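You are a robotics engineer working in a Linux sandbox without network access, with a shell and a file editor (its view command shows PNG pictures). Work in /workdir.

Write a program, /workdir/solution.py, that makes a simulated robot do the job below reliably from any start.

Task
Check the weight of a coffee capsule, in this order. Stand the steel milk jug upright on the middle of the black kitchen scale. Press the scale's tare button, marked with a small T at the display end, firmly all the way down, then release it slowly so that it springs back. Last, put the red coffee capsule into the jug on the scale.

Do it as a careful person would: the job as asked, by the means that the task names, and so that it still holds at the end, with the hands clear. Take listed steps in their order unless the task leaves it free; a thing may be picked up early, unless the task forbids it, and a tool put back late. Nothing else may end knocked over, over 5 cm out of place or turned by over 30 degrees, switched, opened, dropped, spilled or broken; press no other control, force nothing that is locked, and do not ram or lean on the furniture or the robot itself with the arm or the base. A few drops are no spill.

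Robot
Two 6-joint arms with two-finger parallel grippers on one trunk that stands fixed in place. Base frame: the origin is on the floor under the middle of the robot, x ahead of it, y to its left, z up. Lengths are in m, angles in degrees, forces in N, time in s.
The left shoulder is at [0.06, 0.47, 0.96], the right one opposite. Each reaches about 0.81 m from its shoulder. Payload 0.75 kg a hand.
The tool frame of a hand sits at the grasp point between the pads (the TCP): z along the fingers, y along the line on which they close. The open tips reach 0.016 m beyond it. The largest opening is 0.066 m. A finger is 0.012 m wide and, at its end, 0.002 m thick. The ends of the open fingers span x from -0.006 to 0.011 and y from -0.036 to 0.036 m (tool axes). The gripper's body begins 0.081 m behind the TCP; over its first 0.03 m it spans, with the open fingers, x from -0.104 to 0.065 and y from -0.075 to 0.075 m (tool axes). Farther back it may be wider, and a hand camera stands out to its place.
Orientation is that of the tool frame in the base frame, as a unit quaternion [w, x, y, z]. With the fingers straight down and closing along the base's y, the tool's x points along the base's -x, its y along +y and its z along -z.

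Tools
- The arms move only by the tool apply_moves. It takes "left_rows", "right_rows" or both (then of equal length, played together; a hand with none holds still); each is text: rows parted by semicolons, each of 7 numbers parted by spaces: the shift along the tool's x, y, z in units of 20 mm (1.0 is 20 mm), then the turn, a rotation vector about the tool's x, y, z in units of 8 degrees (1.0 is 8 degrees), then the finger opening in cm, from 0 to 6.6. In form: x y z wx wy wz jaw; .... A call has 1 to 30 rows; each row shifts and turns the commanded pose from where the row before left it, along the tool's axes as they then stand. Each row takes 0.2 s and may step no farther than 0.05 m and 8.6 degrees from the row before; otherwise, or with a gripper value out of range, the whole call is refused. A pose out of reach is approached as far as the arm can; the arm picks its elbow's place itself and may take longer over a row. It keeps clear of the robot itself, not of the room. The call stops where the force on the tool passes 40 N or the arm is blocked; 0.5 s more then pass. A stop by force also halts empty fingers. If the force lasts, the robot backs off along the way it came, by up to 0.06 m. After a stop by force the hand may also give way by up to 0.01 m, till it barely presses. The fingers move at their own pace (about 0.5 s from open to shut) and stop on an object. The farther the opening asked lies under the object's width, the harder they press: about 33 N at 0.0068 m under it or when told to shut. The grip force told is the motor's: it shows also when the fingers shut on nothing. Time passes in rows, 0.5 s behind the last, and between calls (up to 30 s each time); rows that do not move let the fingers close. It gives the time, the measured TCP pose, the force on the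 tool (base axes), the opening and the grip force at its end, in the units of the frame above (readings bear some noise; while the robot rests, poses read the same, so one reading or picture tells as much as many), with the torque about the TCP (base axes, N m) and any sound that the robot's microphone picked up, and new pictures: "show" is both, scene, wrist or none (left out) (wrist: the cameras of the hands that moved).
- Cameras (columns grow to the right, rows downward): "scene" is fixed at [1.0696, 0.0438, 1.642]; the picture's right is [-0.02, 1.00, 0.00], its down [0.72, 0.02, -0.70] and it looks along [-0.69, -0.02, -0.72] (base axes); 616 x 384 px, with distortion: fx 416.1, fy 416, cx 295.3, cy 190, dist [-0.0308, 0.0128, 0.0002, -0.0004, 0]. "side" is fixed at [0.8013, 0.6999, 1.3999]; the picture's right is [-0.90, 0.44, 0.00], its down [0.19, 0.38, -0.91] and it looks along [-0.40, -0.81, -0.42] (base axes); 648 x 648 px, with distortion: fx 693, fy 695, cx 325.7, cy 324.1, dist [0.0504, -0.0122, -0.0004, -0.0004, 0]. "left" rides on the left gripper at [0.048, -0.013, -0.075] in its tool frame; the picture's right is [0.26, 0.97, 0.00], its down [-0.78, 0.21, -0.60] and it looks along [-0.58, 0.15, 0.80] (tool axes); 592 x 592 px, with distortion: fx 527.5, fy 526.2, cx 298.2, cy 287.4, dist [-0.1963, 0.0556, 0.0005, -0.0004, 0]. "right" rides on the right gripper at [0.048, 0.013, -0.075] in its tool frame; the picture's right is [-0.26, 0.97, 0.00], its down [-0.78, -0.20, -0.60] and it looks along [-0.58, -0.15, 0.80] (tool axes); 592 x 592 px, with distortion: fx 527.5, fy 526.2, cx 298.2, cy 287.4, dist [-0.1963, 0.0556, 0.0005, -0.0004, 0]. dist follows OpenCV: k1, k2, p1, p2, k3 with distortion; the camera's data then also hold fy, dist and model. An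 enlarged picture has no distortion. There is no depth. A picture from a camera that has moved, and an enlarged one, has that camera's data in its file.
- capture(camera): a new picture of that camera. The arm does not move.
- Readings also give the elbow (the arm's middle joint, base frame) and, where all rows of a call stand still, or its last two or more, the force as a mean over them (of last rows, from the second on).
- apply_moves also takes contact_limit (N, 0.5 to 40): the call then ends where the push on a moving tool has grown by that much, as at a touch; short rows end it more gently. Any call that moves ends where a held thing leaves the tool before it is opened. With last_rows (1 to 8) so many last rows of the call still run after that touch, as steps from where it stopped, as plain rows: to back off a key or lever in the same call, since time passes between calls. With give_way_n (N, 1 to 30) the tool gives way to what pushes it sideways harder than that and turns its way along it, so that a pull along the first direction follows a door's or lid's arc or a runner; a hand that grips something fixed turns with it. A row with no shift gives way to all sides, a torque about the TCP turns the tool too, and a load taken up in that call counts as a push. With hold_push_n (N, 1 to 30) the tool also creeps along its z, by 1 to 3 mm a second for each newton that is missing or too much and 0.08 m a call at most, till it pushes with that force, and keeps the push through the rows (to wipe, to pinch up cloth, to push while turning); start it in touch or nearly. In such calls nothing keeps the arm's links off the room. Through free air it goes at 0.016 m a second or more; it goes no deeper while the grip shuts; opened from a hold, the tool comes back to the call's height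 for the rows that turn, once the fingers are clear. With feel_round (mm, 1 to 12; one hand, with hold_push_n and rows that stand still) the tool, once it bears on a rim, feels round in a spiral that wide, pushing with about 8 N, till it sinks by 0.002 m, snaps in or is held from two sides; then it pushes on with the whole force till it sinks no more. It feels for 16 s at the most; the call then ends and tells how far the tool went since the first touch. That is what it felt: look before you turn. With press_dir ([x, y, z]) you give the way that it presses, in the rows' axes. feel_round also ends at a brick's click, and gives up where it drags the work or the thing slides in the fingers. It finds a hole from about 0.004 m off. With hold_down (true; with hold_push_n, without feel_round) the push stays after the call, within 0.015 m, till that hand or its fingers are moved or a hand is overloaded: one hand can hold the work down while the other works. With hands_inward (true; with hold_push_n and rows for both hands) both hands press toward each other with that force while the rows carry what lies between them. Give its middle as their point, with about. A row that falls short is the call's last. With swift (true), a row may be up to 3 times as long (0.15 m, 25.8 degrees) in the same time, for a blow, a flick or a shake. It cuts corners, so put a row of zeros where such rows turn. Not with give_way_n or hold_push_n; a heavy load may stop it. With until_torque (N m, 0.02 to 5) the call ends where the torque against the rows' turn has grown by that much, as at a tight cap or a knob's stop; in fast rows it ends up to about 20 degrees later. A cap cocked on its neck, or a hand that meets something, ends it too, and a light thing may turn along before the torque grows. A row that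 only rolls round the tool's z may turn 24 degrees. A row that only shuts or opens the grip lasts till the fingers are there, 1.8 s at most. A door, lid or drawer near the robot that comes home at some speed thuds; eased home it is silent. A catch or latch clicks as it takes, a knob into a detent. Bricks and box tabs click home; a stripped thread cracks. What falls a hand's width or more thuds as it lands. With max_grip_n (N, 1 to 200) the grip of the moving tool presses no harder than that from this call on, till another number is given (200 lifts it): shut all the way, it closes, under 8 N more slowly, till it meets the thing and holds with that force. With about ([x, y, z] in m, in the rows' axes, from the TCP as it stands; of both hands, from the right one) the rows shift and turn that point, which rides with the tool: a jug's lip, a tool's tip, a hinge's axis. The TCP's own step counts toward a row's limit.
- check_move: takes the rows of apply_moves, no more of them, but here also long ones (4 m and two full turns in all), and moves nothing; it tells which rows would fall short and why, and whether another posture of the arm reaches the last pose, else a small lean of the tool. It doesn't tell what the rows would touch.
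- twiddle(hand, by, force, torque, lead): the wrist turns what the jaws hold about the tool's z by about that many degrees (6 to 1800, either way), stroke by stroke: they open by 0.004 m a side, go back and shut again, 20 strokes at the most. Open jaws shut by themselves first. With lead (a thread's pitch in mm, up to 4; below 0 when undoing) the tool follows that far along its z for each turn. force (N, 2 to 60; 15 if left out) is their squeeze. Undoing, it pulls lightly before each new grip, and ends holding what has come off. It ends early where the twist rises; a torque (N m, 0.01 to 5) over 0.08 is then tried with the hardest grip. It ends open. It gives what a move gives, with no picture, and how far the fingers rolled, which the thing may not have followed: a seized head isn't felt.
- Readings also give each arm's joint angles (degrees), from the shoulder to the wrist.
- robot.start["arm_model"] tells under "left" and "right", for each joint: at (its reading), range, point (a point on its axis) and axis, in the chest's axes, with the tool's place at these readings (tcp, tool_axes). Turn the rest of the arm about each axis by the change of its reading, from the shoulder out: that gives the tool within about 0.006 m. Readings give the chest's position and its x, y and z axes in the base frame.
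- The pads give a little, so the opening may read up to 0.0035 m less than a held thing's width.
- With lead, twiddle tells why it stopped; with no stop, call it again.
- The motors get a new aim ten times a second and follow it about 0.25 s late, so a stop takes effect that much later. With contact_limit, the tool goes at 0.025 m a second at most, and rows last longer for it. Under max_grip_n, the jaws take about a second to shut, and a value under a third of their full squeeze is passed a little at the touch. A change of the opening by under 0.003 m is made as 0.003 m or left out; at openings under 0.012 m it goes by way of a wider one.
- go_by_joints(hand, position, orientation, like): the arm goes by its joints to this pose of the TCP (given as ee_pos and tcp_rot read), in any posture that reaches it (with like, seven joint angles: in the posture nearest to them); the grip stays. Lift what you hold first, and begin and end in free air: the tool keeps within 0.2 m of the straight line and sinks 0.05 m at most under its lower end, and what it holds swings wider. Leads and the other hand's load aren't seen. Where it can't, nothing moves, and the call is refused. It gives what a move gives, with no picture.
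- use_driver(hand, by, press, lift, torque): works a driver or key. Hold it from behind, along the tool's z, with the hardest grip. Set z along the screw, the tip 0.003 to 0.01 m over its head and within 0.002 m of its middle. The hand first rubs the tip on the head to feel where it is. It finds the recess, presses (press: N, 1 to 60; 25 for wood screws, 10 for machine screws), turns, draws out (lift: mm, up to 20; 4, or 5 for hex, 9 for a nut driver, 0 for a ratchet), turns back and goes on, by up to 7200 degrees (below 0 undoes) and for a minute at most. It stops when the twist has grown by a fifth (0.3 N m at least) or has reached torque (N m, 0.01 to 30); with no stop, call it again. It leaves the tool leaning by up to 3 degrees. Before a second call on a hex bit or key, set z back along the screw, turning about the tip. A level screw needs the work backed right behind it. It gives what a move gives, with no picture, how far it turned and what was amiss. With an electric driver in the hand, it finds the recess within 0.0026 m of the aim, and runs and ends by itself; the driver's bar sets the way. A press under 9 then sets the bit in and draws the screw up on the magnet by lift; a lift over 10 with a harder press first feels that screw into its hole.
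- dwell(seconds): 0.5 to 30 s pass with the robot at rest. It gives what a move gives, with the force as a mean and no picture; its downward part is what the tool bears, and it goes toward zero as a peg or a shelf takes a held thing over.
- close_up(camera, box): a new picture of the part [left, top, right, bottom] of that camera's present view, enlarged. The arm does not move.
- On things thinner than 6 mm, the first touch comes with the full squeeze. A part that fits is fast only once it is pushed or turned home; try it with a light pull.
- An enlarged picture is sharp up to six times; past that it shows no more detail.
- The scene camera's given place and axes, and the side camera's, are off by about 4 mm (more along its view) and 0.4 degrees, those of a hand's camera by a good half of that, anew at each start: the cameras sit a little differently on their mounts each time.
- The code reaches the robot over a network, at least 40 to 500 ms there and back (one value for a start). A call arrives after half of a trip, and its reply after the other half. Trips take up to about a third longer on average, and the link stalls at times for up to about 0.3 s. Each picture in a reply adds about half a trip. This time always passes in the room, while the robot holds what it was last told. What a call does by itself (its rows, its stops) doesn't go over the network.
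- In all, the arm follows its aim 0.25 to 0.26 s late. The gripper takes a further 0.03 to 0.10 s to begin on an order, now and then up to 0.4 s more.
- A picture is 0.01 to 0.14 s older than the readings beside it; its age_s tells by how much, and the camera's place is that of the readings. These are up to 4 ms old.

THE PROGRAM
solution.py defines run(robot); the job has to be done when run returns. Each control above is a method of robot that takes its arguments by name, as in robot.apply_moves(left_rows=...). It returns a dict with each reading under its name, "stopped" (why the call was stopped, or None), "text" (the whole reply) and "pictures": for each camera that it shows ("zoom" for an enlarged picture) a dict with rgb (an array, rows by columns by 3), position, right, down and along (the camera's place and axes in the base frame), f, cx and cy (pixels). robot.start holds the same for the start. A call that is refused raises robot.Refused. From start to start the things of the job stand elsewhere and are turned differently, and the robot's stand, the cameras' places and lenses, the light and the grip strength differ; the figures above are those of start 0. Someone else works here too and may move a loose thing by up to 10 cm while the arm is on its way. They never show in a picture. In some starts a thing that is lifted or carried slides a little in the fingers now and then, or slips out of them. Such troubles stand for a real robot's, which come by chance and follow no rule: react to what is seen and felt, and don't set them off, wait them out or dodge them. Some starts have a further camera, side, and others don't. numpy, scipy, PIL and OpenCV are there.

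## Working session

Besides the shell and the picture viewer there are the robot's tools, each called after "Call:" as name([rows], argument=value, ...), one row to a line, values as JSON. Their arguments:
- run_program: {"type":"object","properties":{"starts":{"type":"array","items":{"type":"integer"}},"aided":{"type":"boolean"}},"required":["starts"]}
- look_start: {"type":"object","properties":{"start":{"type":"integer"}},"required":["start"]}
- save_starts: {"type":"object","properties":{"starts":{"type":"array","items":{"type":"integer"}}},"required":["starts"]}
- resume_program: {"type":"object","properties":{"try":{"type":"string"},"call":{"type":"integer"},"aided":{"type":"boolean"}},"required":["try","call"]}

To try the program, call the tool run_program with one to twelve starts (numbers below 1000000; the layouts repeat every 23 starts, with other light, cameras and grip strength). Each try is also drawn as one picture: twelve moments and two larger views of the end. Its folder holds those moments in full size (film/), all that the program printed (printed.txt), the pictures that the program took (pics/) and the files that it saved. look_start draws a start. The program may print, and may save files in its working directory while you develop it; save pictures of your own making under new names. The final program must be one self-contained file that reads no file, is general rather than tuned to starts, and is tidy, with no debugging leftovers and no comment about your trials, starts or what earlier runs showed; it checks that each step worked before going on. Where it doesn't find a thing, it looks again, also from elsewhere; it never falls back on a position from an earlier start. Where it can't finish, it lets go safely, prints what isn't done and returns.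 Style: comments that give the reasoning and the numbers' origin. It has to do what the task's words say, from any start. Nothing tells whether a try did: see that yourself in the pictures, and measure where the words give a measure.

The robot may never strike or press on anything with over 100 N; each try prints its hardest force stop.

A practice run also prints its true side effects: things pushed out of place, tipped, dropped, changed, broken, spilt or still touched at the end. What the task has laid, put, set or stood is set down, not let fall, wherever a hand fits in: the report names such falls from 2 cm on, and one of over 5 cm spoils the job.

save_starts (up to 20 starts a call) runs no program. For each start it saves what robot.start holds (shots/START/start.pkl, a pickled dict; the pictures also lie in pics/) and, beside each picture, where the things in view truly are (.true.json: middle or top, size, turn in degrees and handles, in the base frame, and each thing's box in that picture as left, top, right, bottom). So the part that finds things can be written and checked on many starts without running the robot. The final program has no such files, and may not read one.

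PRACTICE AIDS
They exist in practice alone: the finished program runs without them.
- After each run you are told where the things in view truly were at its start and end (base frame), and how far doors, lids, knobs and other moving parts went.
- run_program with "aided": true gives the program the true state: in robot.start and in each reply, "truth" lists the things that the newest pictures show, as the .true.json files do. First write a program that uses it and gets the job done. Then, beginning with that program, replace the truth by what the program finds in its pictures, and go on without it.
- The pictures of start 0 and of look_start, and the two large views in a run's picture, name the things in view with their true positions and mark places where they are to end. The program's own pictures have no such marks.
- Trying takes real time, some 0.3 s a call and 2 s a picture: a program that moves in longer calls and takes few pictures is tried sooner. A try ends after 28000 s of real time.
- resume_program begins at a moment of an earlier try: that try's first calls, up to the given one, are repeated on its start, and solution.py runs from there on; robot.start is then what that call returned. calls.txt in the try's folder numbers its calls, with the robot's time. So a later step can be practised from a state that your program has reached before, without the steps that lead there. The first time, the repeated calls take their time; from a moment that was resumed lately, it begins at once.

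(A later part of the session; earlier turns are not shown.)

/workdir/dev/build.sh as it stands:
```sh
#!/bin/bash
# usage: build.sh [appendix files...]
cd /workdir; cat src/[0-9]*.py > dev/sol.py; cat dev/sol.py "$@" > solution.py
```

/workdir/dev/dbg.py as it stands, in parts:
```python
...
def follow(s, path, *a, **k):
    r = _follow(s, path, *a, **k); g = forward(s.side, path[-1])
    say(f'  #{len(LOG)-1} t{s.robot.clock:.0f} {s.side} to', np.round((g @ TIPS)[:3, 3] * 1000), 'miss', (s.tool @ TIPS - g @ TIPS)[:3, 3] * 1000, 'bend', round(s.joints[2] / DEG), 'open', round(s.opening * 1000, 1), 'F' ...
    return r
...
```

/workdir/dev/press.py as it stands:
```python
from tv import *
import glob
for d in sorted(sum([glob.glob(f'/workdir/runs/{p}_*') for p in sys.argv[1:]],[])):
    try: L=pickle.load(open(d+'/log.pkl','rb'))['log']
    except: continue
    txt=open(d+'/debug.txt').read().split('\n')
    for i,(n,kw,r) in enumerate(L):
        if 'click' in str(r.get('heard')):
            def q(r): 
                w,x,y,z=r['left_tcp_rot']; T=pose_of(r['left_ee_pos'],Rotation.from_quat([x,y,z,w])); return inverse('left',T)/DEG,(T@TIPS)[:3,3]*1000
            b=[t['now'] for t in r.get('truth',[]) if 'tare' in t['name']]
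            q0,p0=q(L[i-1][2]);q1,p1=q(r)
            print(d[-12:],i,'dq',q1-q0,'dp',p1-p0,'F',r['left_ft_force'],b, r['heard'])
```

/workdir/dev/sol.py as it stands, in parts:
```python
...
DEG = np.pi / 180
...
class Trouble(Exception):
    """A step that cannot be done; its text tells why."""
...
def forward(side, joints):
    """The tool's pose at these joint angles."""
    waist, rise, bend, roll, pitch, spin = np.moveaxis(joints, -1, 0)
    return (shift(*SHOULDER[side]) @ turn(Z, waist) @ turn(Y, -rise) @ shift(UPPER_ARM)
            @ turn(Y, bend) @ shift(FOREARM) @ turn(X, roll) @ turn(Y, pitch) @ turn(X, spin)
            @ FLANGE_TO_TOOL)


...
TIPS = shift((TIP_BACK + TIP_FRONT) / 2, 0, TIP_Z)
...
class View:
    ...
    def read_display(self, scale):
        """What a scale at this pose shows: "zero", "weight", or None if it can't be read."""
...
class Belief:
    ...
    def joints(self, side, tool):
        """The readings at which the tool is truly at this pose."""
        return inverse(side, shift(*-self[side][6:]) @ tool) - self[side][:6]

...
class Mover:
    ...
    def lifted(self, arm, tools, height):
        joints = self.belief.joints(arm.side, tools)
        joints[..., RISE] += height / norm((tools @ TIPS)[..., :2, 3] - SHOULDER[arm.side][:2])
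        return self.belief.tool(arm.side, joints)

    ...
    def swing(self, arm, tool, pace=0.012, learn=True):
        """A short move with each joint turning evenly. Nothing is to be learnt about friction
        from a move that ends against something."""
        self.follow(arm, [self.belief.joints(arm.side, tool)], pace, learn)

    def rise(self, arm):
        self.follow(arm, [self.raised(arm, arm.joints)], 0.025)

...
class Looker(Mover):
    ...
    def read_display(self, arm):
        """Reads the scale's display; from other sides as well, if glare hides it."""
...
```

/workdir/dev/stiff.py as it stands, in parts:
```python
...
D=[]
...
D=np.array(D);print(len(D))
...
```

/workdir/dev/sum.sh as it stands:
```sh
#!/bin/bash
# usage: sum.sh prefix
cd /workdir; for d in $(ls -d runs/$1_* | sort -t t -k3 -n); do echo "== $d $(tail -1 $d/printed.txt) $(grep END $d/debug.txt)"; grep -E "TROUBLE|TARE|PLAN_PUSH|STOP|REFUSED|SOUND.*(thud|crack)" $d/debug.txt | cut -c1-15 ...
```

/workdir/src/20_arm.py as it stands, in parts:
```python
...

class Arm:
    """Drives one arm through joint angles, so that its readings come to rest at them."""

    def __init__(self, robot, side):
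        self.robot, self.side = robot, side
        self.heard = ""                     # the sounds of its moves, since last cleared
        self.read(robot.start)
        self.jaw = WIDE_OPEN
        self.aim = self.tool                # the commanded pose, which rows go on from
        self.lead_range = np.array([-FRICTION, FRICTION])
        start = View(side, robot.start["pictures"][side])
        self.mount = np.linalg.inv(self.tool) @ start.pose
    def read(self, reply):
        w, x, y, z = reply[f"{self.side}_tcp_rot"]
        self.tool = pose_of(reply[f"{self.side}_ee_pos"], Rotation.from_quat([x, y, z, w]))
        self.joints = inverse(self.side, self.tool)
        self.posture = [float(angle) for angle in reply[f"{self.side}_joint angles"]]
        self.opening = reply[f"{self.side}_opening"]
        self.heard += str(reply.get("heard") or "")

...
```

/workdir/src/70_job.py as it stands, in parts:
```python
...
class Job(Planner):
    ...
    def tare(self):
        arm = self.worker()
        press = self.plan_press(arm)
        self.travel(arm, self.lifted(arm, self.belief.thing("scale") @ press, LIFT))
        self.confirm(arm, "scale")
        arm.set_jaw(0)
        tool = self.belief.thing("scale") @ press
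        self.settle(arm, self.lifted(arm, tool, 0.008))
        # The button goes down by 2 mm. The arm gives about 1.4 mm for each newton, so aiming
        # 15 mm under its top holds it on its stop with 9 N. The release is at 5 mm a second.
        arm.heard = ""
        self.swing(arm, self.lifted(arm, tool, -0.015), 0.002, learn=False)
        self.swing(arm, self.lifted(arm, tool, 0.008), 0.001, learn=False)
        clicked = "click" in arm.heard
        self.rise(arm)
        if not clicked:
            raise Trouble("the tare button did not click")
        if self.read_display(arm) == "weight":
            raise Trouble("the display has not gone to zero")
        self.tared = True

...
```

```bash
cd /workdir; cat >> dev/stiff.py <<'EOF'
for r in D[:45]: print(np.round(r[6:12]/DEG,1), r[12:18], r[24:27])
EOF
PYTHONPATH=$PYTHONPATH:dev OMP_NUM_THREADS=1 timeout 500 python3 dev/stiff.py | tail -45
```

```text
[-0.5 -1.7 -1.1  0.1 -0.3 -0.2] [ 0.41 -2.45  6.24  0.11  5.11 -0.  ] [-20.2  11.8 -11.4]
[-0.2 -1.6  0.2 -0.  -0.4 -0. ] [ 0.26  3.55 -2.37  0.07 -0.59  0.  ] [0.4 0.2 6. ]
[ 0.1 -1.7  0.  -0.  -0.5  0.2] [-0.35  4.17 -3.74 -0.26 -1.57  0.  ] [ 1.7 -4.2  6.9]
[ 0.1 -1.6 -0.6  0.1  0.4 -0.1] [-0.51  3.77 -4.03 -0.3  -1.9   0.  ] [ 2.8 -6.7  6.5]
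[-0.2 -1.6 -0.8  0.4  0.2 -0.6] [ 0.16 -3.13  6.97  0.3   4.77 -0.  ] [-13.2  24.7  -5.8]
[ 0.3 -1.4  0.2 -0.1  0.   0.3] [ 0.3   4.28 -3.83 -0.1  -1.77  0.  ] [ 3.3 -5.1  6.5]
[ 0.2  1.2 -0.  -0.4 -0.4  0.4] [-0.91 -5.73  4.51  0.02  1.87  0.  ] [-3.4  3.4 -8.6]
[-0.1  1.3  0.4 -0.3 -0.6  0.3] [ 1.2  -0.74 -2.65  0.15 -2.51  0.  ] [ 10.  -14.6  -0.4]
[-0.1  1.2  0.5 -0.4 -0.7  0.3] [ 0.91 -0.68 -2.16  0.11 -2.07 -0.  ] [  8.2 -12.2  -0.4]
[-0.   0.9 -0.1  0.2  0.1 -0.2] [ 1.12  1.86 -6.87 -0.05 -5.11 -0.  ] [ 16.3 -26.3   8.1]
[ 0.3  0.7  0.8  0.   0.1 -0.2] [-0.04 -0.4  -3.4  -0.09 -2.3  -0.  ] [11.4 -0.3  8.2]
[ 0.  -1.2 -0.4  0.1 -0.2  0.2] [-0.2  -2.65  6.12 -0.05  4.92  0.  ] [-19.8  10.5 -11.4]
[ 0.2 -0.8  0.2 -0.1 -0.1  0.2] [ 0.44 -3.44  7.1   0.19  5.55  0.  ] [-21.5  12.9 -13.6]
[-0.2  1.2  1.1  0.  -0.7  0.3] [ 0.35  2.24 -7.1   0.07 -5.65 -0.  ] [ 17.1 -20.   11. ]
[-0.2  1.   0.8  0.2 -0.9 -0.2] [ 0.45 -0.08 -5.19  0.16 -3.36 -0.  ] [ 12.7 -15.4   2.2]
[-0.1  0.9  0.5 -0.1 -0.5  0. ] [ 0.5  -0.05 -4.45  0.16 -2.86 -0.  ] [ 11.  -13.    1.9]
[ 0.1 -1.4 -0.1 -0.1 -0.9 -0.1] [-0.13 -0.57  4.88 -0.07  2.97  0.  ] [-11.   14.   -1.9]
[-0.3 -1.2  0.8  0.2 -0.7 -0.4] [ 0.56  3.62 -3.45  0.14 -1.33 -0.  ] [ 2.8 -2.1  6.4]
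[-0.1 -1.2  0.8 -0.6 -0.7 -0.1] [ 1.02  3.6  -2.    0.23 -0.41  0.  ] [0.  2.9 6.1]
[-0.1  1.4 -0.   0.6 -0.2 -0.4] [-0.34 -4.94  1.76 -0.08 -0.06 -0.  ] [ 4.3 -6.6 -7.5]
[ 0.1 -0.6  0.5 -0.  -0.7  0.2] [-1.13 -3.73  6.16  0.12  4.63 -0.  ] [-21.4   9.5  -8.4]
[ 0.2 -1.2  0.4 -0.2 -0.3  0.2] [ 0.71  3.71 -3.36 -0.08 -1.73  0.  ] [ 5.9 -1.9  6.1]
[ 0.2 -1.6 -0.4 -0.5  0.1  0.3] [-1.27 -1.17  4.16 -0.06  3.72  0.  ] [-19.5   8.1  -3.2]
[ 0.  -1.3 -0.1 -0.1 -0.2  0.1] [-1.06 -2.55  5.99  0.13  4.97 -0.  ] [-24.8  11.2  -5.6]
[ 0.   1.1  0.3  0.2  0.2 -0.2] [ 0.36  1.28 -6.44 -0.36 -5.38  0.  ] [ 26.9 -13.1   5.9]
[ 0.   1.5  0.5  0.  -0.6 -0. ] [-0.29 -5.78  3.98  0.29  1.25  0.  ] [-0.6 -0.2 -9.2]
[-0.1  1.1 -0.2  0.1 -0.1  0. ] [ 0.19 -5.23  4.04  0.07  1.43 -0.  ] [-2.3  1.5 -9.5]
[ 0.1  0.8 -0.3 -0.3  0.1  0.2] [ 0.44  1.39 -5.22  0.14 -4.5   0.  ] [19.9 -9.1  7.2]
[-0.3  0.7 -1.1 -0.1  1.1 -0.4] [ 0.31 -4.11  2.82  0.13  0.55  0.  ] [-0.2  0.8 -8.1]
[-0.3 -2.  -0.2 -0.2 -0.4 -0. ] [ 0.18  4.06 -3.62  0.02 -1.51  0.  ] [ 4.1 -2.4  6.9]
[-0.2 -1.8 -0.5 -0.1  0.1 -0.2] [-0.23  1.86 -0.76 -0.07  0.08  0.  ] [-2.   0.9  2.9]
[-0.2 -1.4 -0.5  0.   0.3 -0.2] [-0.24 -3.28  7.54 -0.    5.28 -0.  ] [-22.6  14.8  -4.7]
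[ 0.1 -2.4  0.7  0.2 -0.2 -0.2] [-0.5   2.82  3.19 -0.12  3.97  0.  ] [-20.6  12.9   5.5]
[ 0.2  0.3  0.9 -0.2 -0.7  0.4] [ 0.45  0.94 -2.9   0.11 -2.18  0.  ] [ 9.9 -5.8  1.1]
[ 0.2  1.4  1.  -0.1 -1.3  0.5] [-0.26 -4.09  1.94 -0.05  0.03  0.  ] [ 2.2 -2.  -6.7]
[ 0.2  1.6  1.3 -0.3 -1.4  0.4] [ 0.57 -5.53  4.01  0.19  1.28  0.  ] [-0.4  1.4 -9.3]
[ 0.5  1.1  1.5 -0.1 -0.4  0.4] [-0.52  1.09 -6.15 -0.25 -5.17  0.  ] [ 21.  -14.    5.8]
[ 0.4  1.   1.4 -0.  -1.3  0.4] [-0.24 -3.    1.18 -0.08 -0.5   0.  ] [ 2.7 -2.2 -5.3]
[ 0.2  1.4  1.2  0.1 -1.1  0.2] [ 0.28 -3.96  2.29  0.14  0.02  0.  ] [ 1.7 -0.4 -7.4]
[ 1.1  1.2  2.1  0.  -0.6  1. ] [-0.19 -0.46 -3.36 -0.19 -2.31 -0.  ] [11.5 -1.   8.1]
[ 0.2 -1.1  0.9 -0.2 -1.8  0.5] [ 0.14 -3.12  6.87  0.06  5.41 -0.  ] [-22.3  11.4 -10.7]
[-0.  -0.5  1.9 -0.2 -2.1  0.6] [-0.12 -2.23  6.23 -0.01  5.13  0.  ] [-19.3  21.3  -3.6]
[ 0.3  1.7  2.  -0.4 -1.8  0.4] [-0.51 -0.33 -5.36 -0.09 -3.87 -0.  ] [ 20.4 -23.   -0.8]
[ 0.3  1.5  1.7 -1.  -1.5  1.3] [-0.44 -3.46  0.02 -0.06 -0.79  0.  ] [ 7.8 -9.3 -5.1]
[ 0.1 -1.2  1.1 -0.7 -1.3  0.9] [-0.66 -2.94  6.41 -0.06  4.85  0.  ] [-23.9  24.8  -2.5]
```

```bash
cd /workdir; python3 - <<'EOF'
p='src/20_arm.py'; s=open(p).read()
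s=s.replace('''

class Arm:
''','''

# In N m a radian, from the friction above and what it reads as. Elbow and wrist count double,
# since their friction bears a part of any load.
STIFFNESS = np.array([200, 200, 400, 100, 100, 100])


def pushing_down(side, joints, force):
    """The aims at which fingertips that are held up at these joint angles push down with
    `force`. Each joint leads by the torque on it, so that the tips do not skid."""
    raised = (forward(side, joints + 1e-6 * np.eye(6)) - forward(side, joints)) @ TIPS
    return joints - force * raised[:, Z, 3] / 1e-6 / STIFFNESS


class Arm:
''')
open(p,'w').write(s)
p='src/70_job.py'; s=open(p).read()
a=s.index("        # The button goes down by 2 mm."); b=s.index("        if self.read_display(arm) == \"weight\":")
s=s[:a]+'''        # Some 6 N take the button down to its stop, 2 mm deep, where it clicks; twice that is firm.
        touch, arm.heard = self.belief.joints(arm.side, tool), ""
        self.follow(arm, [touch, pushing_down(arm.side, touch, 12)], 0.003, learn=False)
        if "click" not in arm.heard:
            self.follow(arm, [pushing_down(arm.side, touch, 18)], 0.003, learn=False)
        clicked = "click" in arm.heard
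        self.swing(arm, self.lifted(arm, tool, 0.008), 0.001, learn=False)      # 5 mm a second
        self.rise(arm)
        if not clicked:
            del self.belief.found["scale"]  # to be sought afresh
            raise Trouble("the tare button did not click")
'''+s[b:]
open(p,'w').write(s)
EOF
dev/build.sh dev/dbg.py; sed -n '/def tare/,/self.tared = True/p' src/70_job.py
```

```text
    def tare(self):
        arm = self.worker()
        press = self.plan_press(arm)
        self.travel(arm, self.lifted(arm, self.belief.thing("scale") @ press, LIFT))
        self.confirm(arm, "scale")
        arm.set_jaw(0)
        tool = self.belief.thing("scale") @ press
        self.settle(arm, self.lifted(arm, tool, 0.008))
        # Some 6 N take the button down to its stop, 2 mm deep, where it clicks; twice that is firm.
        touch, arm.heard = self.belief.joints(arm.side, tool), ""
        self.follow(arm, [touch, pushing_down(arm.side, touch, 12)], 0.003, learn=False)
        if "click" not in arm.heard:
            self.follow(arm, [pushing_down(arm.side, touch, 18)], 0.003, learn=False)
        clicked = "click" in arm.heard
        self.swing(arm, self.lifted(arm, tool, 0.008), 0.001, learn=False)      # 5 mm a second
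        self.rise(arm)
        if not clicked:
            del self.belief.found["scale"]  # to be sought afresh
            raise Trouble("the tare button did not click")
        if self.read_display(arm) == "weight":
            raise Trouble("the display has not gone to zero")
        self.tared = True
```

Call:
run_program(starts=[48,51,57,59,60,61,62,63,64,65,66,67], aided=true)

```text
start 48: the program ran to its end; ended at 361 s after 194 calls; force stops 0; side effects: none; picture: runs/022_start48/film.png
truly, at the start (base frame, m): milk pitcher middle [0.452, -0.164, 0.945], turned -52.0 degrees; kitchen scale pan top [0.616, 0.03, 0.918], turned -90.0 degrees; kitchen scale tare button middle [0.512, -0.025, 0.919], slid to -0.0 (shut 0.0, open 0.002); coffee capsule middle [0.666, -0.11, 0.913], turned -135.0 degrees
truly, at the end (base frame, m): milk pitcher middle [0.625, 0.011, 0.963], turned -60.0 degrees; kitchen scale pan top [0.616, 0.03, 0.918], turned -90.0 degrees; kitchen scale tare button middle [0.512, -0.025, 0.919], slid to -0.0 (shut 0.0, open 0.002); coffee capsule middle [0.621, 0.036, 0.936], turned -79.0 degrees
truly, parts that move: kitchen scale tare button slides from 0 (shut) to 2 (open) mm: -0 at the start, -0 to 2 on the way, -0 at the end
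Trouble: the jug has been moved.
Trouble: the left arm stopped in row 8 (left hand): the held thing left the tool; the commanded pose is now the measured one.
Trouble: the left arm stopped in row 4 (left hand): the held thing left the tool; the commanded pose is now the measured one.
Trouble: the left arm stopped in row 1 (left hand): the held thing left the tool; the commanded pose is now the measured one.
Done.

start 51: the program ran to its end; ended at 126 s after 77 calls; force stops 0; side effects: none; picture: runs/022_start51/film.png
truly, at the start (base frame, m): milk pitcher middle [0.386, -0.026, 0.945], turned -163.0 degrees; kitchen scale pan top [0.628, 0.197, 0.918], turned -90.0 degrees; kitchen scale tare button middle [0.524, 0.142, 0.919], slid to -0.0 (shut 0.0, open 0.002); coffee capsule middle [0.445, 0.106, 0.913], turned 42.0 degrees; kitchen scale middle [0.61, 0.197, 0.909], turned -90.0 degrees
truly, at the end (base frame, m): milk pitcher middle [0.616, 0.196, 0.963], turned 171.0 degrees; kitchen scale pan top [0.628, 0.197, 0.918], turned -90.0 degrees; kitchen scale tare button middle [0.524, 0.142, 0.919], slid to -0.0 (shut 0.0, open 0.002); coffee capsule middle [0.617, 0.196, 0.935], turned 27.0 degrees
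truly, parts that move: kitchen scale tare button slides from 0 (shut) to 2 (open) mm: -0 at the start, -0 to 2 on the way, -0 at the end
Done.

start 57: the program ran to its end; ended at 469 s after 253 calls; force stops 0; side effects: none; picture: runs/022_start57/film.png
truly, at the start (base frame, m): milk pitcher middle [0.299, -0.134, 0.945], turned 124.0 degrees; kitchen scale pan top [0.523, 0.08, 0.918], turned -90.0 degrees; kitchen scale tare button middle [0.419, 0.025, 0.919], slid to -0.0 (shut 0.0, open 0.002); coffee capsule middle [0.519, -0.098, 0.913], turned 15.0 degrees; saucer middle [0.515, -0.22, 0.91], turned -90.0 degrees; kitchen scale middle [0.505, 0.08, 0.909], turned -90.0 degrees
truly, at the end (base frame, m): milk pitcher middle [0.513, 0.089, 0.963], turned 133.0 degrees; kitchen scale pan top [0.523, 0.08, 0.918], turned -90.0 degrees; kitchen scale tare button middle [0.419, 0.025, 0.919], slid to -0.0 (shut 0.0, open 0.002); coffee capsule middle [0.519, -0.098, 0.913], turned 15.0 degrees; saucer middle [0.515, -0.22, 0.91], turned -90.0 degrees; teaspoon middle [0.62, -0.38, 0.907], turned -6.0 degrees
truly, parts that move: kitchen scale tare button slides from 0 (shut) to 2 (open) mm: -0 at the start, -0 to 2 on the way, -0 at the end
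Trouble: the jug has been moved.
Not done: the capsule is not in the jug.

start 59: the program ran to its end; ended at 176 s after 101 calls; force stops 0; side effects: none; picture: runs/022_start59/film.png
truly, at the start (base frame, m): milk pitcher middle [0.363, 0.065, 0.945], turned 26.0 degrees; kitchen scale pan top [0.628, 0.245, 0.918], turned -90.0 degrees; kitchen scale tare button middle [0.524, 0.19, 0.919], slid to -0.0 (shut 0.0, open 0.002); coffee capsule middle [0.508, 0.034, 0.913], turned 56.0 degrees; kitchen scale middle [0.61, 0.245, 0.909], turned -90.0 degrees
truly, at the end (base frame, m): milk pitcher middle [0.648, 0.254, 0.963], turned 29.0 degrees; kitchen scale pan top [0.628, 0.245, 0.918], turned -90.0 degrees; kitchen scale tare button middle [0.524, 0.19, 0.919], slid to -0.0 (shut 0.0, open 0.002); coffee capsule middle [0.644, 0.242, 0.936], turned 57.0 degrees
truly, parts that move: kitchen scale tare button slides from 0 (shut) to 2 (open) mm: -0 at the start, -0 to 2 on the way, -0 at the end
Trouble: the left arm stopped in row 5 (left hand): the held thing left the tool; the commanded pose is now the measured one.
Done.

start 60: the program ran to its end; ended at 171 s after 101 calls; force stops 0; side effects: none; picture: runs/022_start60/film.png
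truly, at the start (base frame, m): milk pitcher middle [0.428, -0.113, 0.945], turned -17.0 degrees; kitchen scale pan top [0.628, 0.084, 0.918], turned -90.0 degrees; kitchen scale tare button middle [0.524, 0.029, 0.919], slid to -0.0 (shut 0.0, open 0.002); coffee capsule middle [0.627, -0.051, 0.913], turned -116.0 degrees
truly, at the end (base frame, m): milk pitcher middle [0.648, 0.088, 0.963], turned 5.0 degrees; kitchen scale pan top [0.628, 0.084, 0.918], turned -90.0 degrees; kitchen scale tare button middle [0.524, 0.029, 0.919], slid to -0.0 (shut 0.0, open 0.002); coffee capsule middle [0.625, 0.097, 0.939], turned -103.0 degrees; teaspoon middle [0.62, -0.48, 0.907], turned -6.0 degrees
truly, parts that move: kitchen scale tare button slides from 0 (shut) to 2 (open) mm: -0 at the start, -0 to 2 on the way, -0 at the end
Done.

start 61: the program ran to its end; ended at 180 s after 109 calls; force stops 0; side effects: none; picture: runs/022_start61/film.png
truly, at the start (base frame, m): milk pitcher middle [0.521, -0.041, 0.945], turned 91.0 degrees; kitchen scale pan top [0.694, 0.18, 0.918], turned -90.0 degrees; kitchen scale tare button middle [0.59, 0.125, 0.919], slid to -0.0 (shut 0.0, open 0.002); coffee capsule middle [0.617, 0.025, 0.913], turned 54.0 degrees
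truly, at the end (base frame, m): milk pitcher middle [0.687, 0.191, 0.963], turned 121.0 degrees; kitchen scale pan top [0.694, 0.18, 0.918], turned -90.0 degrees; kitchen scale tare button middle [0.59, 0.125, 0.919], slid to -0.0 (shut 0.0, open 0.002); coffee capsule middle [0.707, 0.17, 0.935], turned 29.0 degrees
truly, parts that move: kitchen scale tare button slides from 0 (shut) to 2 (open) mm: -0 at the start, -0 to 2 on the way, -0 at the end
Trouble: the jug has been moved.
Done.

start 62: the program ran to its end; ended at 128 s after 76 calls; force stops 0; side effects: none; picture: runs/022_start62/film.png
truly, at the start (base frame, m): milk pitcher middle [0.371, -0.087, 0.945], turned -143.0 degrees; kitchen scale pan top [0.547, 0.13, 0.918], turned -90.0 degrees; kitchen scale tare button middle [0.443, 0.075, 0.919], slid to -0.0 (shut 0.0, open 0.002); coffee capsule middle [0.347, 0.033, 0.913], turned 88.0 degrees; kitchen scale middle [0.529, 0.13, 0.909], turned -90.0 degrees; saucer middle [0.539, -0.17, 0.91], turned -90.0 degrees
truly, at the end (base frame, m): milk pitcher middle [0.558, 0.113, 0.963], turned -81.0 degrees; kitchen scale tare button middle [0.443, 0.075, 0.919], slid to -0.0 (shut 0.0, open 0.002); coffee capsule middle [0.543, 0.124, 0.936], turned -164.0 degrees
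truly, parts that move: kitchen scale tare button slides from 0 (shut) to 2 (open) mm: -0 at the start, -0 to 2 on the way, -0 at the end
Done.

start 63: the program ran to its end; ended at 278 s after 161 calls; force stops 0; side effects: none; picture: runs/022_start63/film.png
truly, at the start (base frame, m): milk pitcher middle [0.363, -0.203, 0.945], turned -118.0 degrees; kitchen scale pan top [0.564, 0.13, 0.918], turned -90.0 degrees; kitchen scale tare button middle [0.46, 0.075, 0.919], slid to -0.0 (shut 0.0, open 0.002); coffee capsule middle [0.387, -0.017, 0.913], turned -46.0 degrees; saucer middle [0.556, -0.17, 0.91], turned -90.0 degrees; kitchen scale middle [0.546, 0.13, 0.909], turned -90.0 degrees
truly, at the end (base frame, m): milk pitcher middle [0.584, 0.116, 0.963], turned -37.0 degrees; kitchen scale tare button middle [0.46, 0.075, 0.919], slid to -0.0 (shut 0.0, open 0.002); coffee capsule middle [0.57, 0.14, 0.936], turned -61.0 degrees
truly, parts that move: kitchen scale tare button slides from 0 (shut) to 2 (open) mm: -0 at the start, -0 to 2 on the way, -0 at the end
Trouble: the jug has been moved.
Trouble: the left arm stopped in row 7 (left hand): the held thing left the tool; the commanded pose is now the measured one.
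Trouble: the left arm stopped in row 10 (left hand): the held thing left the tool; the commanded pose is now the measured one.
Trouble: the left arm stopped in row 7 (left hand): the held thing left the tool; the commanded pose is now the measured one.
Done.

start 64: the program ran to its end; ended at 159 s after 89 calls; force stops 0; side effects: none; picture: runs/022_start64/film.png
truly, at the start (base frame, m): milk pitcher middle [0.329, -0.097, 0.945], turned -92.0 degrees; kitchen scale pan top [0.472, 0.18, 0.918], turned -90.0 degrees; kitchen scale tare button middle [0.368, 0.125, 0.919], slid to -0.0 (shut 0.0, open 0.002); coffee capsule middle [0.392, 0.057, 0.913], turned -122.0 degrees; kitchen scale middle [0.454, 0.18, 0.909], turned -90.0 degrees; saucer middle [0.464, -0.12, 0.91], turned -90.0 degrees
truly, at the end (base frame, m): milk pitcher middle [0.479, 0.166, 0.963], turned -75.0 degrees; kitchen scale tare button middle [0.368, 0.125, 0.919], slid to -0.0 (shut 0.0, open 0.002); coffee capsule middle [0.488, 0.173, 0.935], turned -61.0 degrees; kitchen scale middle [0.454, 0.18, 0.909], turned -90.0 degrees
truly, parts that move: kitchen scale tare button slides from 0 (shut) to 2 (open) mm: -0 at the start, -0 to 2 on the way, -0 at the end
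Trouble: the jug has been moved.
Done.

start 65: the program ran to its end; ended at 119 s after 75 calls; force stops 0; side effects: none; picture: runs/022_start65/film.png
truly, at the start (base frame, m): milk pitcher middle [0.382, 0.063, 0.945], turned 136.0 degrees; kitchen scale pan top [0.504, 0.334, 0.918], turned -45.0 degrees; kitchen scale tare button middle [0.47, 0.222, 0.919], slid to -0.0 (shut 0.0, open 0.002); coffee capsule middle [0.613, 0.213, 0.913], turned 85.0 degrees; kitchen scale middle [0.491, 0.322, 0.909], turned -45.0 degrees
truly, at the end (base frame, m): milk pitcher middle [0.492, 0.348, 0.963], turned 137.0 degrees; kitchen scale pan top [0.504, 0.334, 0.918], turned -45.0 degrees; kitchen scale tare button middle [0.469, 0.222, 0.919], slid to -0.0 (shut 0.0, open 0.002); coffee capsule middle [0.499, 0.338, 0.935], turned 96.0 degrees; kitchen scale middle [0.491, 0.322, 0.909], turned -45.0 degrees
truly, parts that move: kitchen scale tare button slides from 0 (shut) to 2 (open) mm: -0 at the start, -0 to 2 on the way, -0 at the end
Done.

start 66: the program ran to its end; ended at 149 s after 88 calls; force stops 0; side effects: none; picture: runs/022_start66/film.png
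truly, at the start (base frame, m): milk pitcher middle [0.348, 0.144, 0.945], turned 79.0 degrees; kitchen scale pan top [0.572, 0.23, 0.918], turned -90.0 degrees; kitchen scale tare button middle [0.468, 0.175, 0.919], slid to -0.0 (shut 0.0, open 0.002); coffee capsule middle [0.469, 0.058, 0.913], turned -158.0 degrees; kitchen scale middle [0.554, 0.23, 0.909], turned -90.0 degrees
truly, at the end (base frame, m): milk pitcher middle [0.577, 0.245, 0.963], turned 89.0 degrees; kitchen scale pan top [0.572, 0.23, 0.918], turned -90.0 degrees; kitchen scale tare button middle [0.468, 0.175, 0.919], slid to -0.0 (shut 0.0, open 0.002); coffee capsule middle [0.585, 0.221, 0.936], turned 123.0 degrees; kitchen scale middle [0.554, 0.23, 0.909], turned -90.0 degrees
truly, parts that move: kitchen scale tare button slides from 0 (shut) to 2 (open) mm: -0 at the start, -0 to 2 on the way, -0 at the end
Trouble: the jug has been moved.
Done.

start 67: the program ran to its end; ended at 514 s after 249 calls; force stops 0; side effects: none; picture: runs/022_start67/film.png
truly, at the start (base frame, m): milk pitcher middle [0.432, -0.093, 0.945], turned -68.0 degrees; kitchen scale pan top [0.628, 0.093, 0.918], turned -90.0 degrees; kitchen scale tare button middle [0.524, 0.038, 0.919], slid to -0.0 (shut 0.0, open 0.002); coffee capsule middle [0.626, -0.074, 0.913], turned -148.0 degrees; kitchen scale middle [0.61, 0.093, 0.909], turned -90.0 degrees
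truly, at the end (base frame, m): milk pitcher middle [0.637, 0.078, 0.963], turned -61.0 degrees; kitchen scale pan top [0.628, 0.093, 0.918], turned -90.0 degrees; kitchen scale tare button middle [0.524, 0.038, 0.919], slid to -0.0 (shut 0.0, open 0.002); coffee capsule middle [0.625, 0.086, 0.936], turned -86.0 degrees; teaspoon middle [0.62, -0.48, 0.907], turned -6.0 degrees
truly, parts that move: kitchen scale tare button slides from 0 (shut) to 2 (open) mm: -0 at the start, -0 to 2 on the way, -0 at the end
Trouble: the capsule has been moved.
Trouble: the jug has been moved.
Trouble: the jug has been moved.
Done.
```

```bash
cd /workdir; dev/sum.sh 022; PYTHONPATH=$PYTHONPATH:dev python3 dev/press.py 022; sed -n '/READ_DISPLAY/,$p' runs/022_start57/debug.txt | head -50 | cut -c1-190
```

```text
== runs/022_start48 Done. END clock 360.2 calls 195
TROUBLE the jug has been moved
  STOP 49 stopped in row 8 (left hand): the held thing left the tool; the commanded pose is now the measured one
TROUBLE the left arm stopped in row 8 (left hand): the held thing left the tool; the commanded pose is now the measured one
TARE off [-1.4 -1.9] true [ 0.2 -3.8]
  STOP 134 stopped in row 4 (left hand): the held thing left the tool; the commanded pose is now the measured one
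TROUBLE the left arm stopped in row 4 (left hand): the held thing left the tool; the commanded pose is now the measured one
  STOP 157 stopped in row 1 (left hand): the held thing left the tool; the commanded pose is now the measured one
  SOUND 157 thud
TROUBLE the left arm stopped in row 1 (left hand): the held thing left the tool; the commanded pose is now the measured one
== runs/022_start51 Done. END clock 125.2 calls 78
TARE off [ 3.4 -2.4] true [ 5.3 -3.7]
== runs/022_start57 Not done: the capsule is not in the jug. END clock 468.6 calls 254
TROUBLE the jug has been moved
PLAN_PUSH #47 False off [ -4.7 -12.3] alpha -118
TARE off [ 1.7 -1.7] true [ 1.9 -3.8]
== runs/022_start59 Done. END clock 174.7 calls 102
TARE off [4.4 0.3] true [5.7 0.5]
  STOP 63 stopped in row 5 (left hand): the held thing left the tool; the commanded pose is now the measured one
TROUBLE the left arm stopped in row 5 (left hand): the held thing left the tool; the commanded pose is now the measured one
== runs/022_start60 Done. END clock 170.4 calls 102
TARE off [1.5 1.9] true [2.6 2.5]
== runs/022_start61 Done. END clock 179.8 calls 110
TROUBLE the jug has been moved
TARE off [-0.1 -3.3] true [ 2. -4.]
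== runs/022_start62 Done. END clock 127.0 calls 77
TARE off [ 6.5 -0.5] true [8.  0.2]
== runs/022_start63 Done. END clock 277.2 calls 162
TROUBLE the jug has been moved
  STOP 48 stopped in row 7 (left hand): the held thing left the tool; the commanded pose is now the measured one
TROUBLE the left arm stopped in row 7 (left hand): the held thing left the tool; the commanded pose is now the measured one
  STOP 67 stopped in row 10 (left hand): the held thing left the tool; the commanded pose is now the measured one
TROUBLE the left arm stopped in row 10 (left hand): the held thing left the tool; the commanded pose is now the measured one
TARE off [ 5.7 -3.8] true [ 6.  -3.5]
  STOP 124 stopped in row 7 (left hand): the held thing left the tool; the commanded pose is now the measured one
TROUBLE the left arm stopped in row 7 (left hand): the held thing left the tool; the commanded pose is now the measured one
== runs/022_start64 Done. END clock 158.1 calls 90
TROUBLE the jug has been moved
TARE off [2.4 0.8] true [2.5 2.9]
== runs/022_start65 Done. END clock 118.2 calls 76
TARE off [-0.4  0.8] true [0.8 2.1]
== runs/022_start66 Done. END clock 148.0 calls 89
TROUBLE the jug has been moved
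TARE off [ 3.4 -1.5] true [ 4.7 -2.5]
  STOP 70 stopped in row 1 (left hand): the held thing left the tool; the commanded pose is now the measured one
== runs/022_start67 Done. END clock 512.0 calls 250
TARE off [-0.6  2.3] true [-0.  5.]
TROUBLE the capsule has been moved
TROUBLE the jug has been moved
TARE off [-0.8  3.8] true [0.2 5.5]
TROUBLE the jug has been moved
TARE off [-0.3 -1. ] true [0.5 0.3]
/022_start48 89 dq [-0.1  -0.49  0.76  0.51 -0.28 -0.59] dp [ -1.52   1.82 -10.93] F [-5.1, 2.4, 12.6] [0.002] click
/022_start51 37 dq [ 0.19 -0.91  0.29 -0.04 -0.18  0.04] dp [  0.07   2.05 -10.7 ] F [-10.4, 6.8, 11.0] [0.002] click
/022_start57 77 dq [ 0.06 -0.99 -0.19 -0.07  0.13 -0.21] dp [ 0.12  0.38 -8.92] F [4.7, -5.6, 17.7] [0.002] click
/022_start59 40 dq [ 0.2  -1.55 -0.83  0.06  0.74  0.86] dp [  1.19   1.88 -10.39] F [19.9, -13.8, 23.0] [0.002] click
/022_start60 38 dq [ 0.2  -1.32 -0.85 -0.55  0.75 -0.14] dp [  0.38   0.43 -10.3 ] F [-16.2, 14.2, 11.1] [0.002] click
/022_start61 69 dq [ 0.18 -1.46 -0.86 -0.71  0.65  0.59] dp [  0.47  -0.32 -11.42] F [16.8, -10.2, 21.9] [0.002] click
/022_start62 40 dq [-0.1  -1.36 -0.4  -0.49  0.08 -0.29] dp [ -1.6   -2.3  -11.09] F [3.2, -2.8, 16.5] [0.002] click
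/022_start63 104 dq [-0.14 -1.05 -0.37  0.53  0.01 -0.31] dp [ 0.95 -0.28 -8.1 ] F [3.6, -4.5, 18.8] [0.002] click
/022_start64 49 dq [ 0.17 -1.02  0.39 -0.42 -0.87  0.65] dp [  0.13  -0.42 -10.2 ] F [7.1, -8.8, 18.9] [0.002] click
/022_start65 38 dq [-0.12 -1.17  0.45  0.24 -0.52 -0.21] dp [ -1.01   0.2  -11.92] F [-1.6, 3.4, 13.1] [0.002] click
/022_start66 51 dq [ 0.08 -1.48 -0.54 -0.27  0.35  0.14] dp [  0.28  -0.44 -10.29] F [6.0, -2.9, 18.9] [0.002] click
/022_start67 44 dq [ 0.09 -0.87 -0.17 -0.6  -0.1   0.74] dp [-0.29 -0.87 -8.34] F [18.9, -17.5, 23.1] [0.002] click
/022_start67 140 dq [ 0.19 -0.87 -0.17 -0.56  0.3   0.82] dp [-0.45  0.92 -8.97] F [-2.7, 1.2, 19.5] [0.002] click
/022_start67 211 dq [ 0.18 -1.01 -0.64 -0.23  0.56 -0.34] dp [ 0.78  1.02 -7.76] F [-2.4, 3.2, 13.4] [0.002] click
READ_DISPLAY #83 zero
  #84 t136 left to [ 367.  110. 1057.] miss [ 0.2  0.2 -1.2] bend 48 open 65.6 F [-1.2, 1.9, -9.8]
  #85 t139 left to [ 300.  461. 1152.] miss [-1.4 -0.4  0.8] bend 78 open 65.6 F [12.1, -0.7, 9.5]
PLAN #87 capsule c5.4 left lean50 bend36 roll-6 gap 0 -> jug
  #88 t144 left to [ 454.  116. 1089.] miss [ 0.9  1.3 -4.2] bend 45 open 65.6 F [-17.8, 14.8, -12.0]
 #89 SEE left jug there 0.89/1.0  chg [ 0.  -0.2 -0. ] err [-0.2  3.9 -0.5] table 897.4
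  #90 t147 left to [457. -66. 955.] miss [ 0.3 -2.   6.1] bend 36 open 65.6 F [-8.1, 11.6, -0.4]
 #91 SEE left capsule there 0.73/1.0  chg [-0.1  1.1 -0.3] err [-0.3  2.8  0.3] table 897.3
PLAN #91 capsule c3.4 right lean20 bend43 roll-49 gap 19 -> [515.  -65.  897.3] yaw -30
  #92 t150 left to [ 452.  -61. 1065.] miss [ 0.4 -0.6  0.7] bend 36 open 65.6 F [15.1, -21.4, 4.8]
  #93 t155 left to [ 301.  461. 1152.] miss [-2.   2.2  1.8] bend 78 open 65.6 F [12.5, -1.9, 11.2]
PLAN #95 capsule c5.3 left lean50 bend37 roll-5 gap 0 -> jug
  #96 t159 left to [ 454.  115. 1089.] miss [-1.2  2.1 -3.3] bend 45 open 65.6 F [-18.4, 15.1, -11.3]
 #97 SEE left jug there 0.88/1.0  chg [ 0.1 -0.1 -0. ] err [-0.2  3.9 -0.5] table 897.3
  #98 t162 left to [457. -65. 954.] miss [ 0.7 -2.  -1.2] bend 37 open 65.6 F [-17.5, 26.9, -5.8]
 #99 SEE left capsule there 0.73/1.0  chg [-0.1  0.2 -0.2] err [-0.4  2.9  0.2] table 897.3
PLAN #99 capsule c3.6 right lean20 bend47 roll-38 gap 15 -> [515.  -65.  897.3] yaw -30
  #100 t165 left to [ 453.  -59. 1069.] miss [-0.6 -0.2 -0.1] bend 37 open 65.6 F [4.3, -6.4, -4.2]
  #101 t170 left to [ 300.  461. 1152.] miss [-0.6  0.1  0.8] bend 78 open 65.6 F [13.4, -1.7, 9.6]
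PLAN #103 capsule c5.3 left lean50 bend37 roll-5 gap 0 -> jug
  #104 t174 left to [ 454.  115. 1089.] miss [-1.2  1.8 -3.1] bend 44 open 65.6 F [-17.5, 14.6, -10.9]
 #105 SEE left jug there 0.88/1.0  chg [ 0. -0. -0.] err [-0.1  3.9 -0.5] table 897.4
  #106 t178 left to [457. -64. 955.] miss [-1.1 -0.8  3. ] bend 38 open 65.6 F [-16.5, 27.7, -7.0]
 #107 SEE left capsule there 0.73/1.0  chg [ 0.   0.1 -0.2] err [-0.3  3.  -0. ] table 897.3
PLAN #107 capsule c3.5 right lean20 bend43 roll-49 gap 16 -> [515.  -65.  897.3] yaw -30
  #108 t181 left to [ 450.  -57. 1073.] miss [-0.5 -1.4  2.9] bend 37 open 65.6 F [7.7, -11.7, 0.1]
  #109 t186 left to [ 300.  462. 1152.] miss [-0.2  0.9  2. ] bend 77 open 65.6 F [12.1, -0.6, 10.0]
PLAN #111 capsule c5.3 left lean50 bend37 roll-4 gap 0 -> jug
  #112 t190 left to [ 454.  115. 1089.] miss [-1.6  1.5 -4.5] bend 45 open 65.6 F [-17.2, 15.6, -12.2]
 #113 SEE left jug there 0.85/1.0  chg [ 0.  -0.1  0. ] err [-0.   3.8 -0.5] table 897.3
  #114 t193 left to [457. -64. 955.] miss [0.1 0.5 3.5] bend 38 open 65.6 F [-17.3, 27.0, -6.7]
 #115 SEE left capsule there 0.73/1.0  chg [-0.   0.   0.1] err [-0.3  3.   0. ] table 897.3
PLAN #115 capsule c3.5 right lean20 bend43 roll-49 gap 16 -> [515.  -65.  897.3] yaw -30
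  #116 t196 left to [ 451.  -56. 1074.] miss [-1.  -1.6  5.5] bend 37 open 65.6 F [7.5, -10.8, -1.1]
  #117 t201 left to [ 300.  461. 1152.] miss [-0.6  1.2 -0.2] bend 78 open 65.6 F [12.2, -0.7, 10.2]
PLAN #119 capsule c5.3 left lean50 bend37 roll-4 gap 0 -> jug
  #120 t205 left to [ 454.  115. 1089.] miss [ 1.5  1.5 -6.9] bend 44 open 65.6 F [-17.0, 15.6, -11.6]
 #121 SEE left jug there 0.87/1.0  chg [ 0. -0.  0.] err [ 0.1  3.8 -0.5] table 897.3
  #122 t209 left to [456. -64. 955.] miss [-1.3 -2.8 -0.7] bend 37 open 65.6 F [-8.5, 14.6, -0.7]
 #123 SEE left capsule there 0.73/1.0  chg [ 0.   0.  -0.3] err [-0.3  3.  -0.3] table 897.2
PLAN #123 capsule c3.4 right lean20 bend47 roll-38 gap 17 -> [515.  -65.  897.2] yaw -30
  #124 t212 left to [ 450.  -60. 1070.] miss [ 0.7 -0.6 -1.6] bend 36 open 65.6 F [5.5, -7.3, -3.5]
  #125 t217 left to [ 300.  461. 1152.] miss [-0.7 -1.9  0.8] bend 78 open 65.6 F [11.4, -1.1, 9.9]
PLAN #127 capsule c5.3 left lean50 bend37 roll-3 gap 0 -> jug
  #128 t221 left to [ 454.  115. 1089.] miss [-2.   1.3  0.5] bend 44 open 65.6 F [-17.6, 15.5, -10.9]
 #129 SEE left jug there 0.93/1.0  chg [ 0.1 -0.   0. ] err [ 0.2  3.7 -0.5] table 897.2
  #130 t224 left to [457. -64. 955.] miss [ 0.6 -3.5  2.4] bend 36 open 65.6 F [-17.7, 26.7, -6.4]
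 #131 SEE left capsule there 0.73/1.0  chg [ 0.   0.  -0.3] err [-0.3  3.  -0.6] table 897.1
PLAN #131 capsule c3.4 right lean20 bend44 roll-48 gap 19 -> [515.  -65.  897.1] yaw -30
  #132 t227 left to [ 452.  -60. 1073.] miss [-0.5  1.1 -4.4] bend 38 open 65.6 F [9.2, -13.4, 2.2]
```

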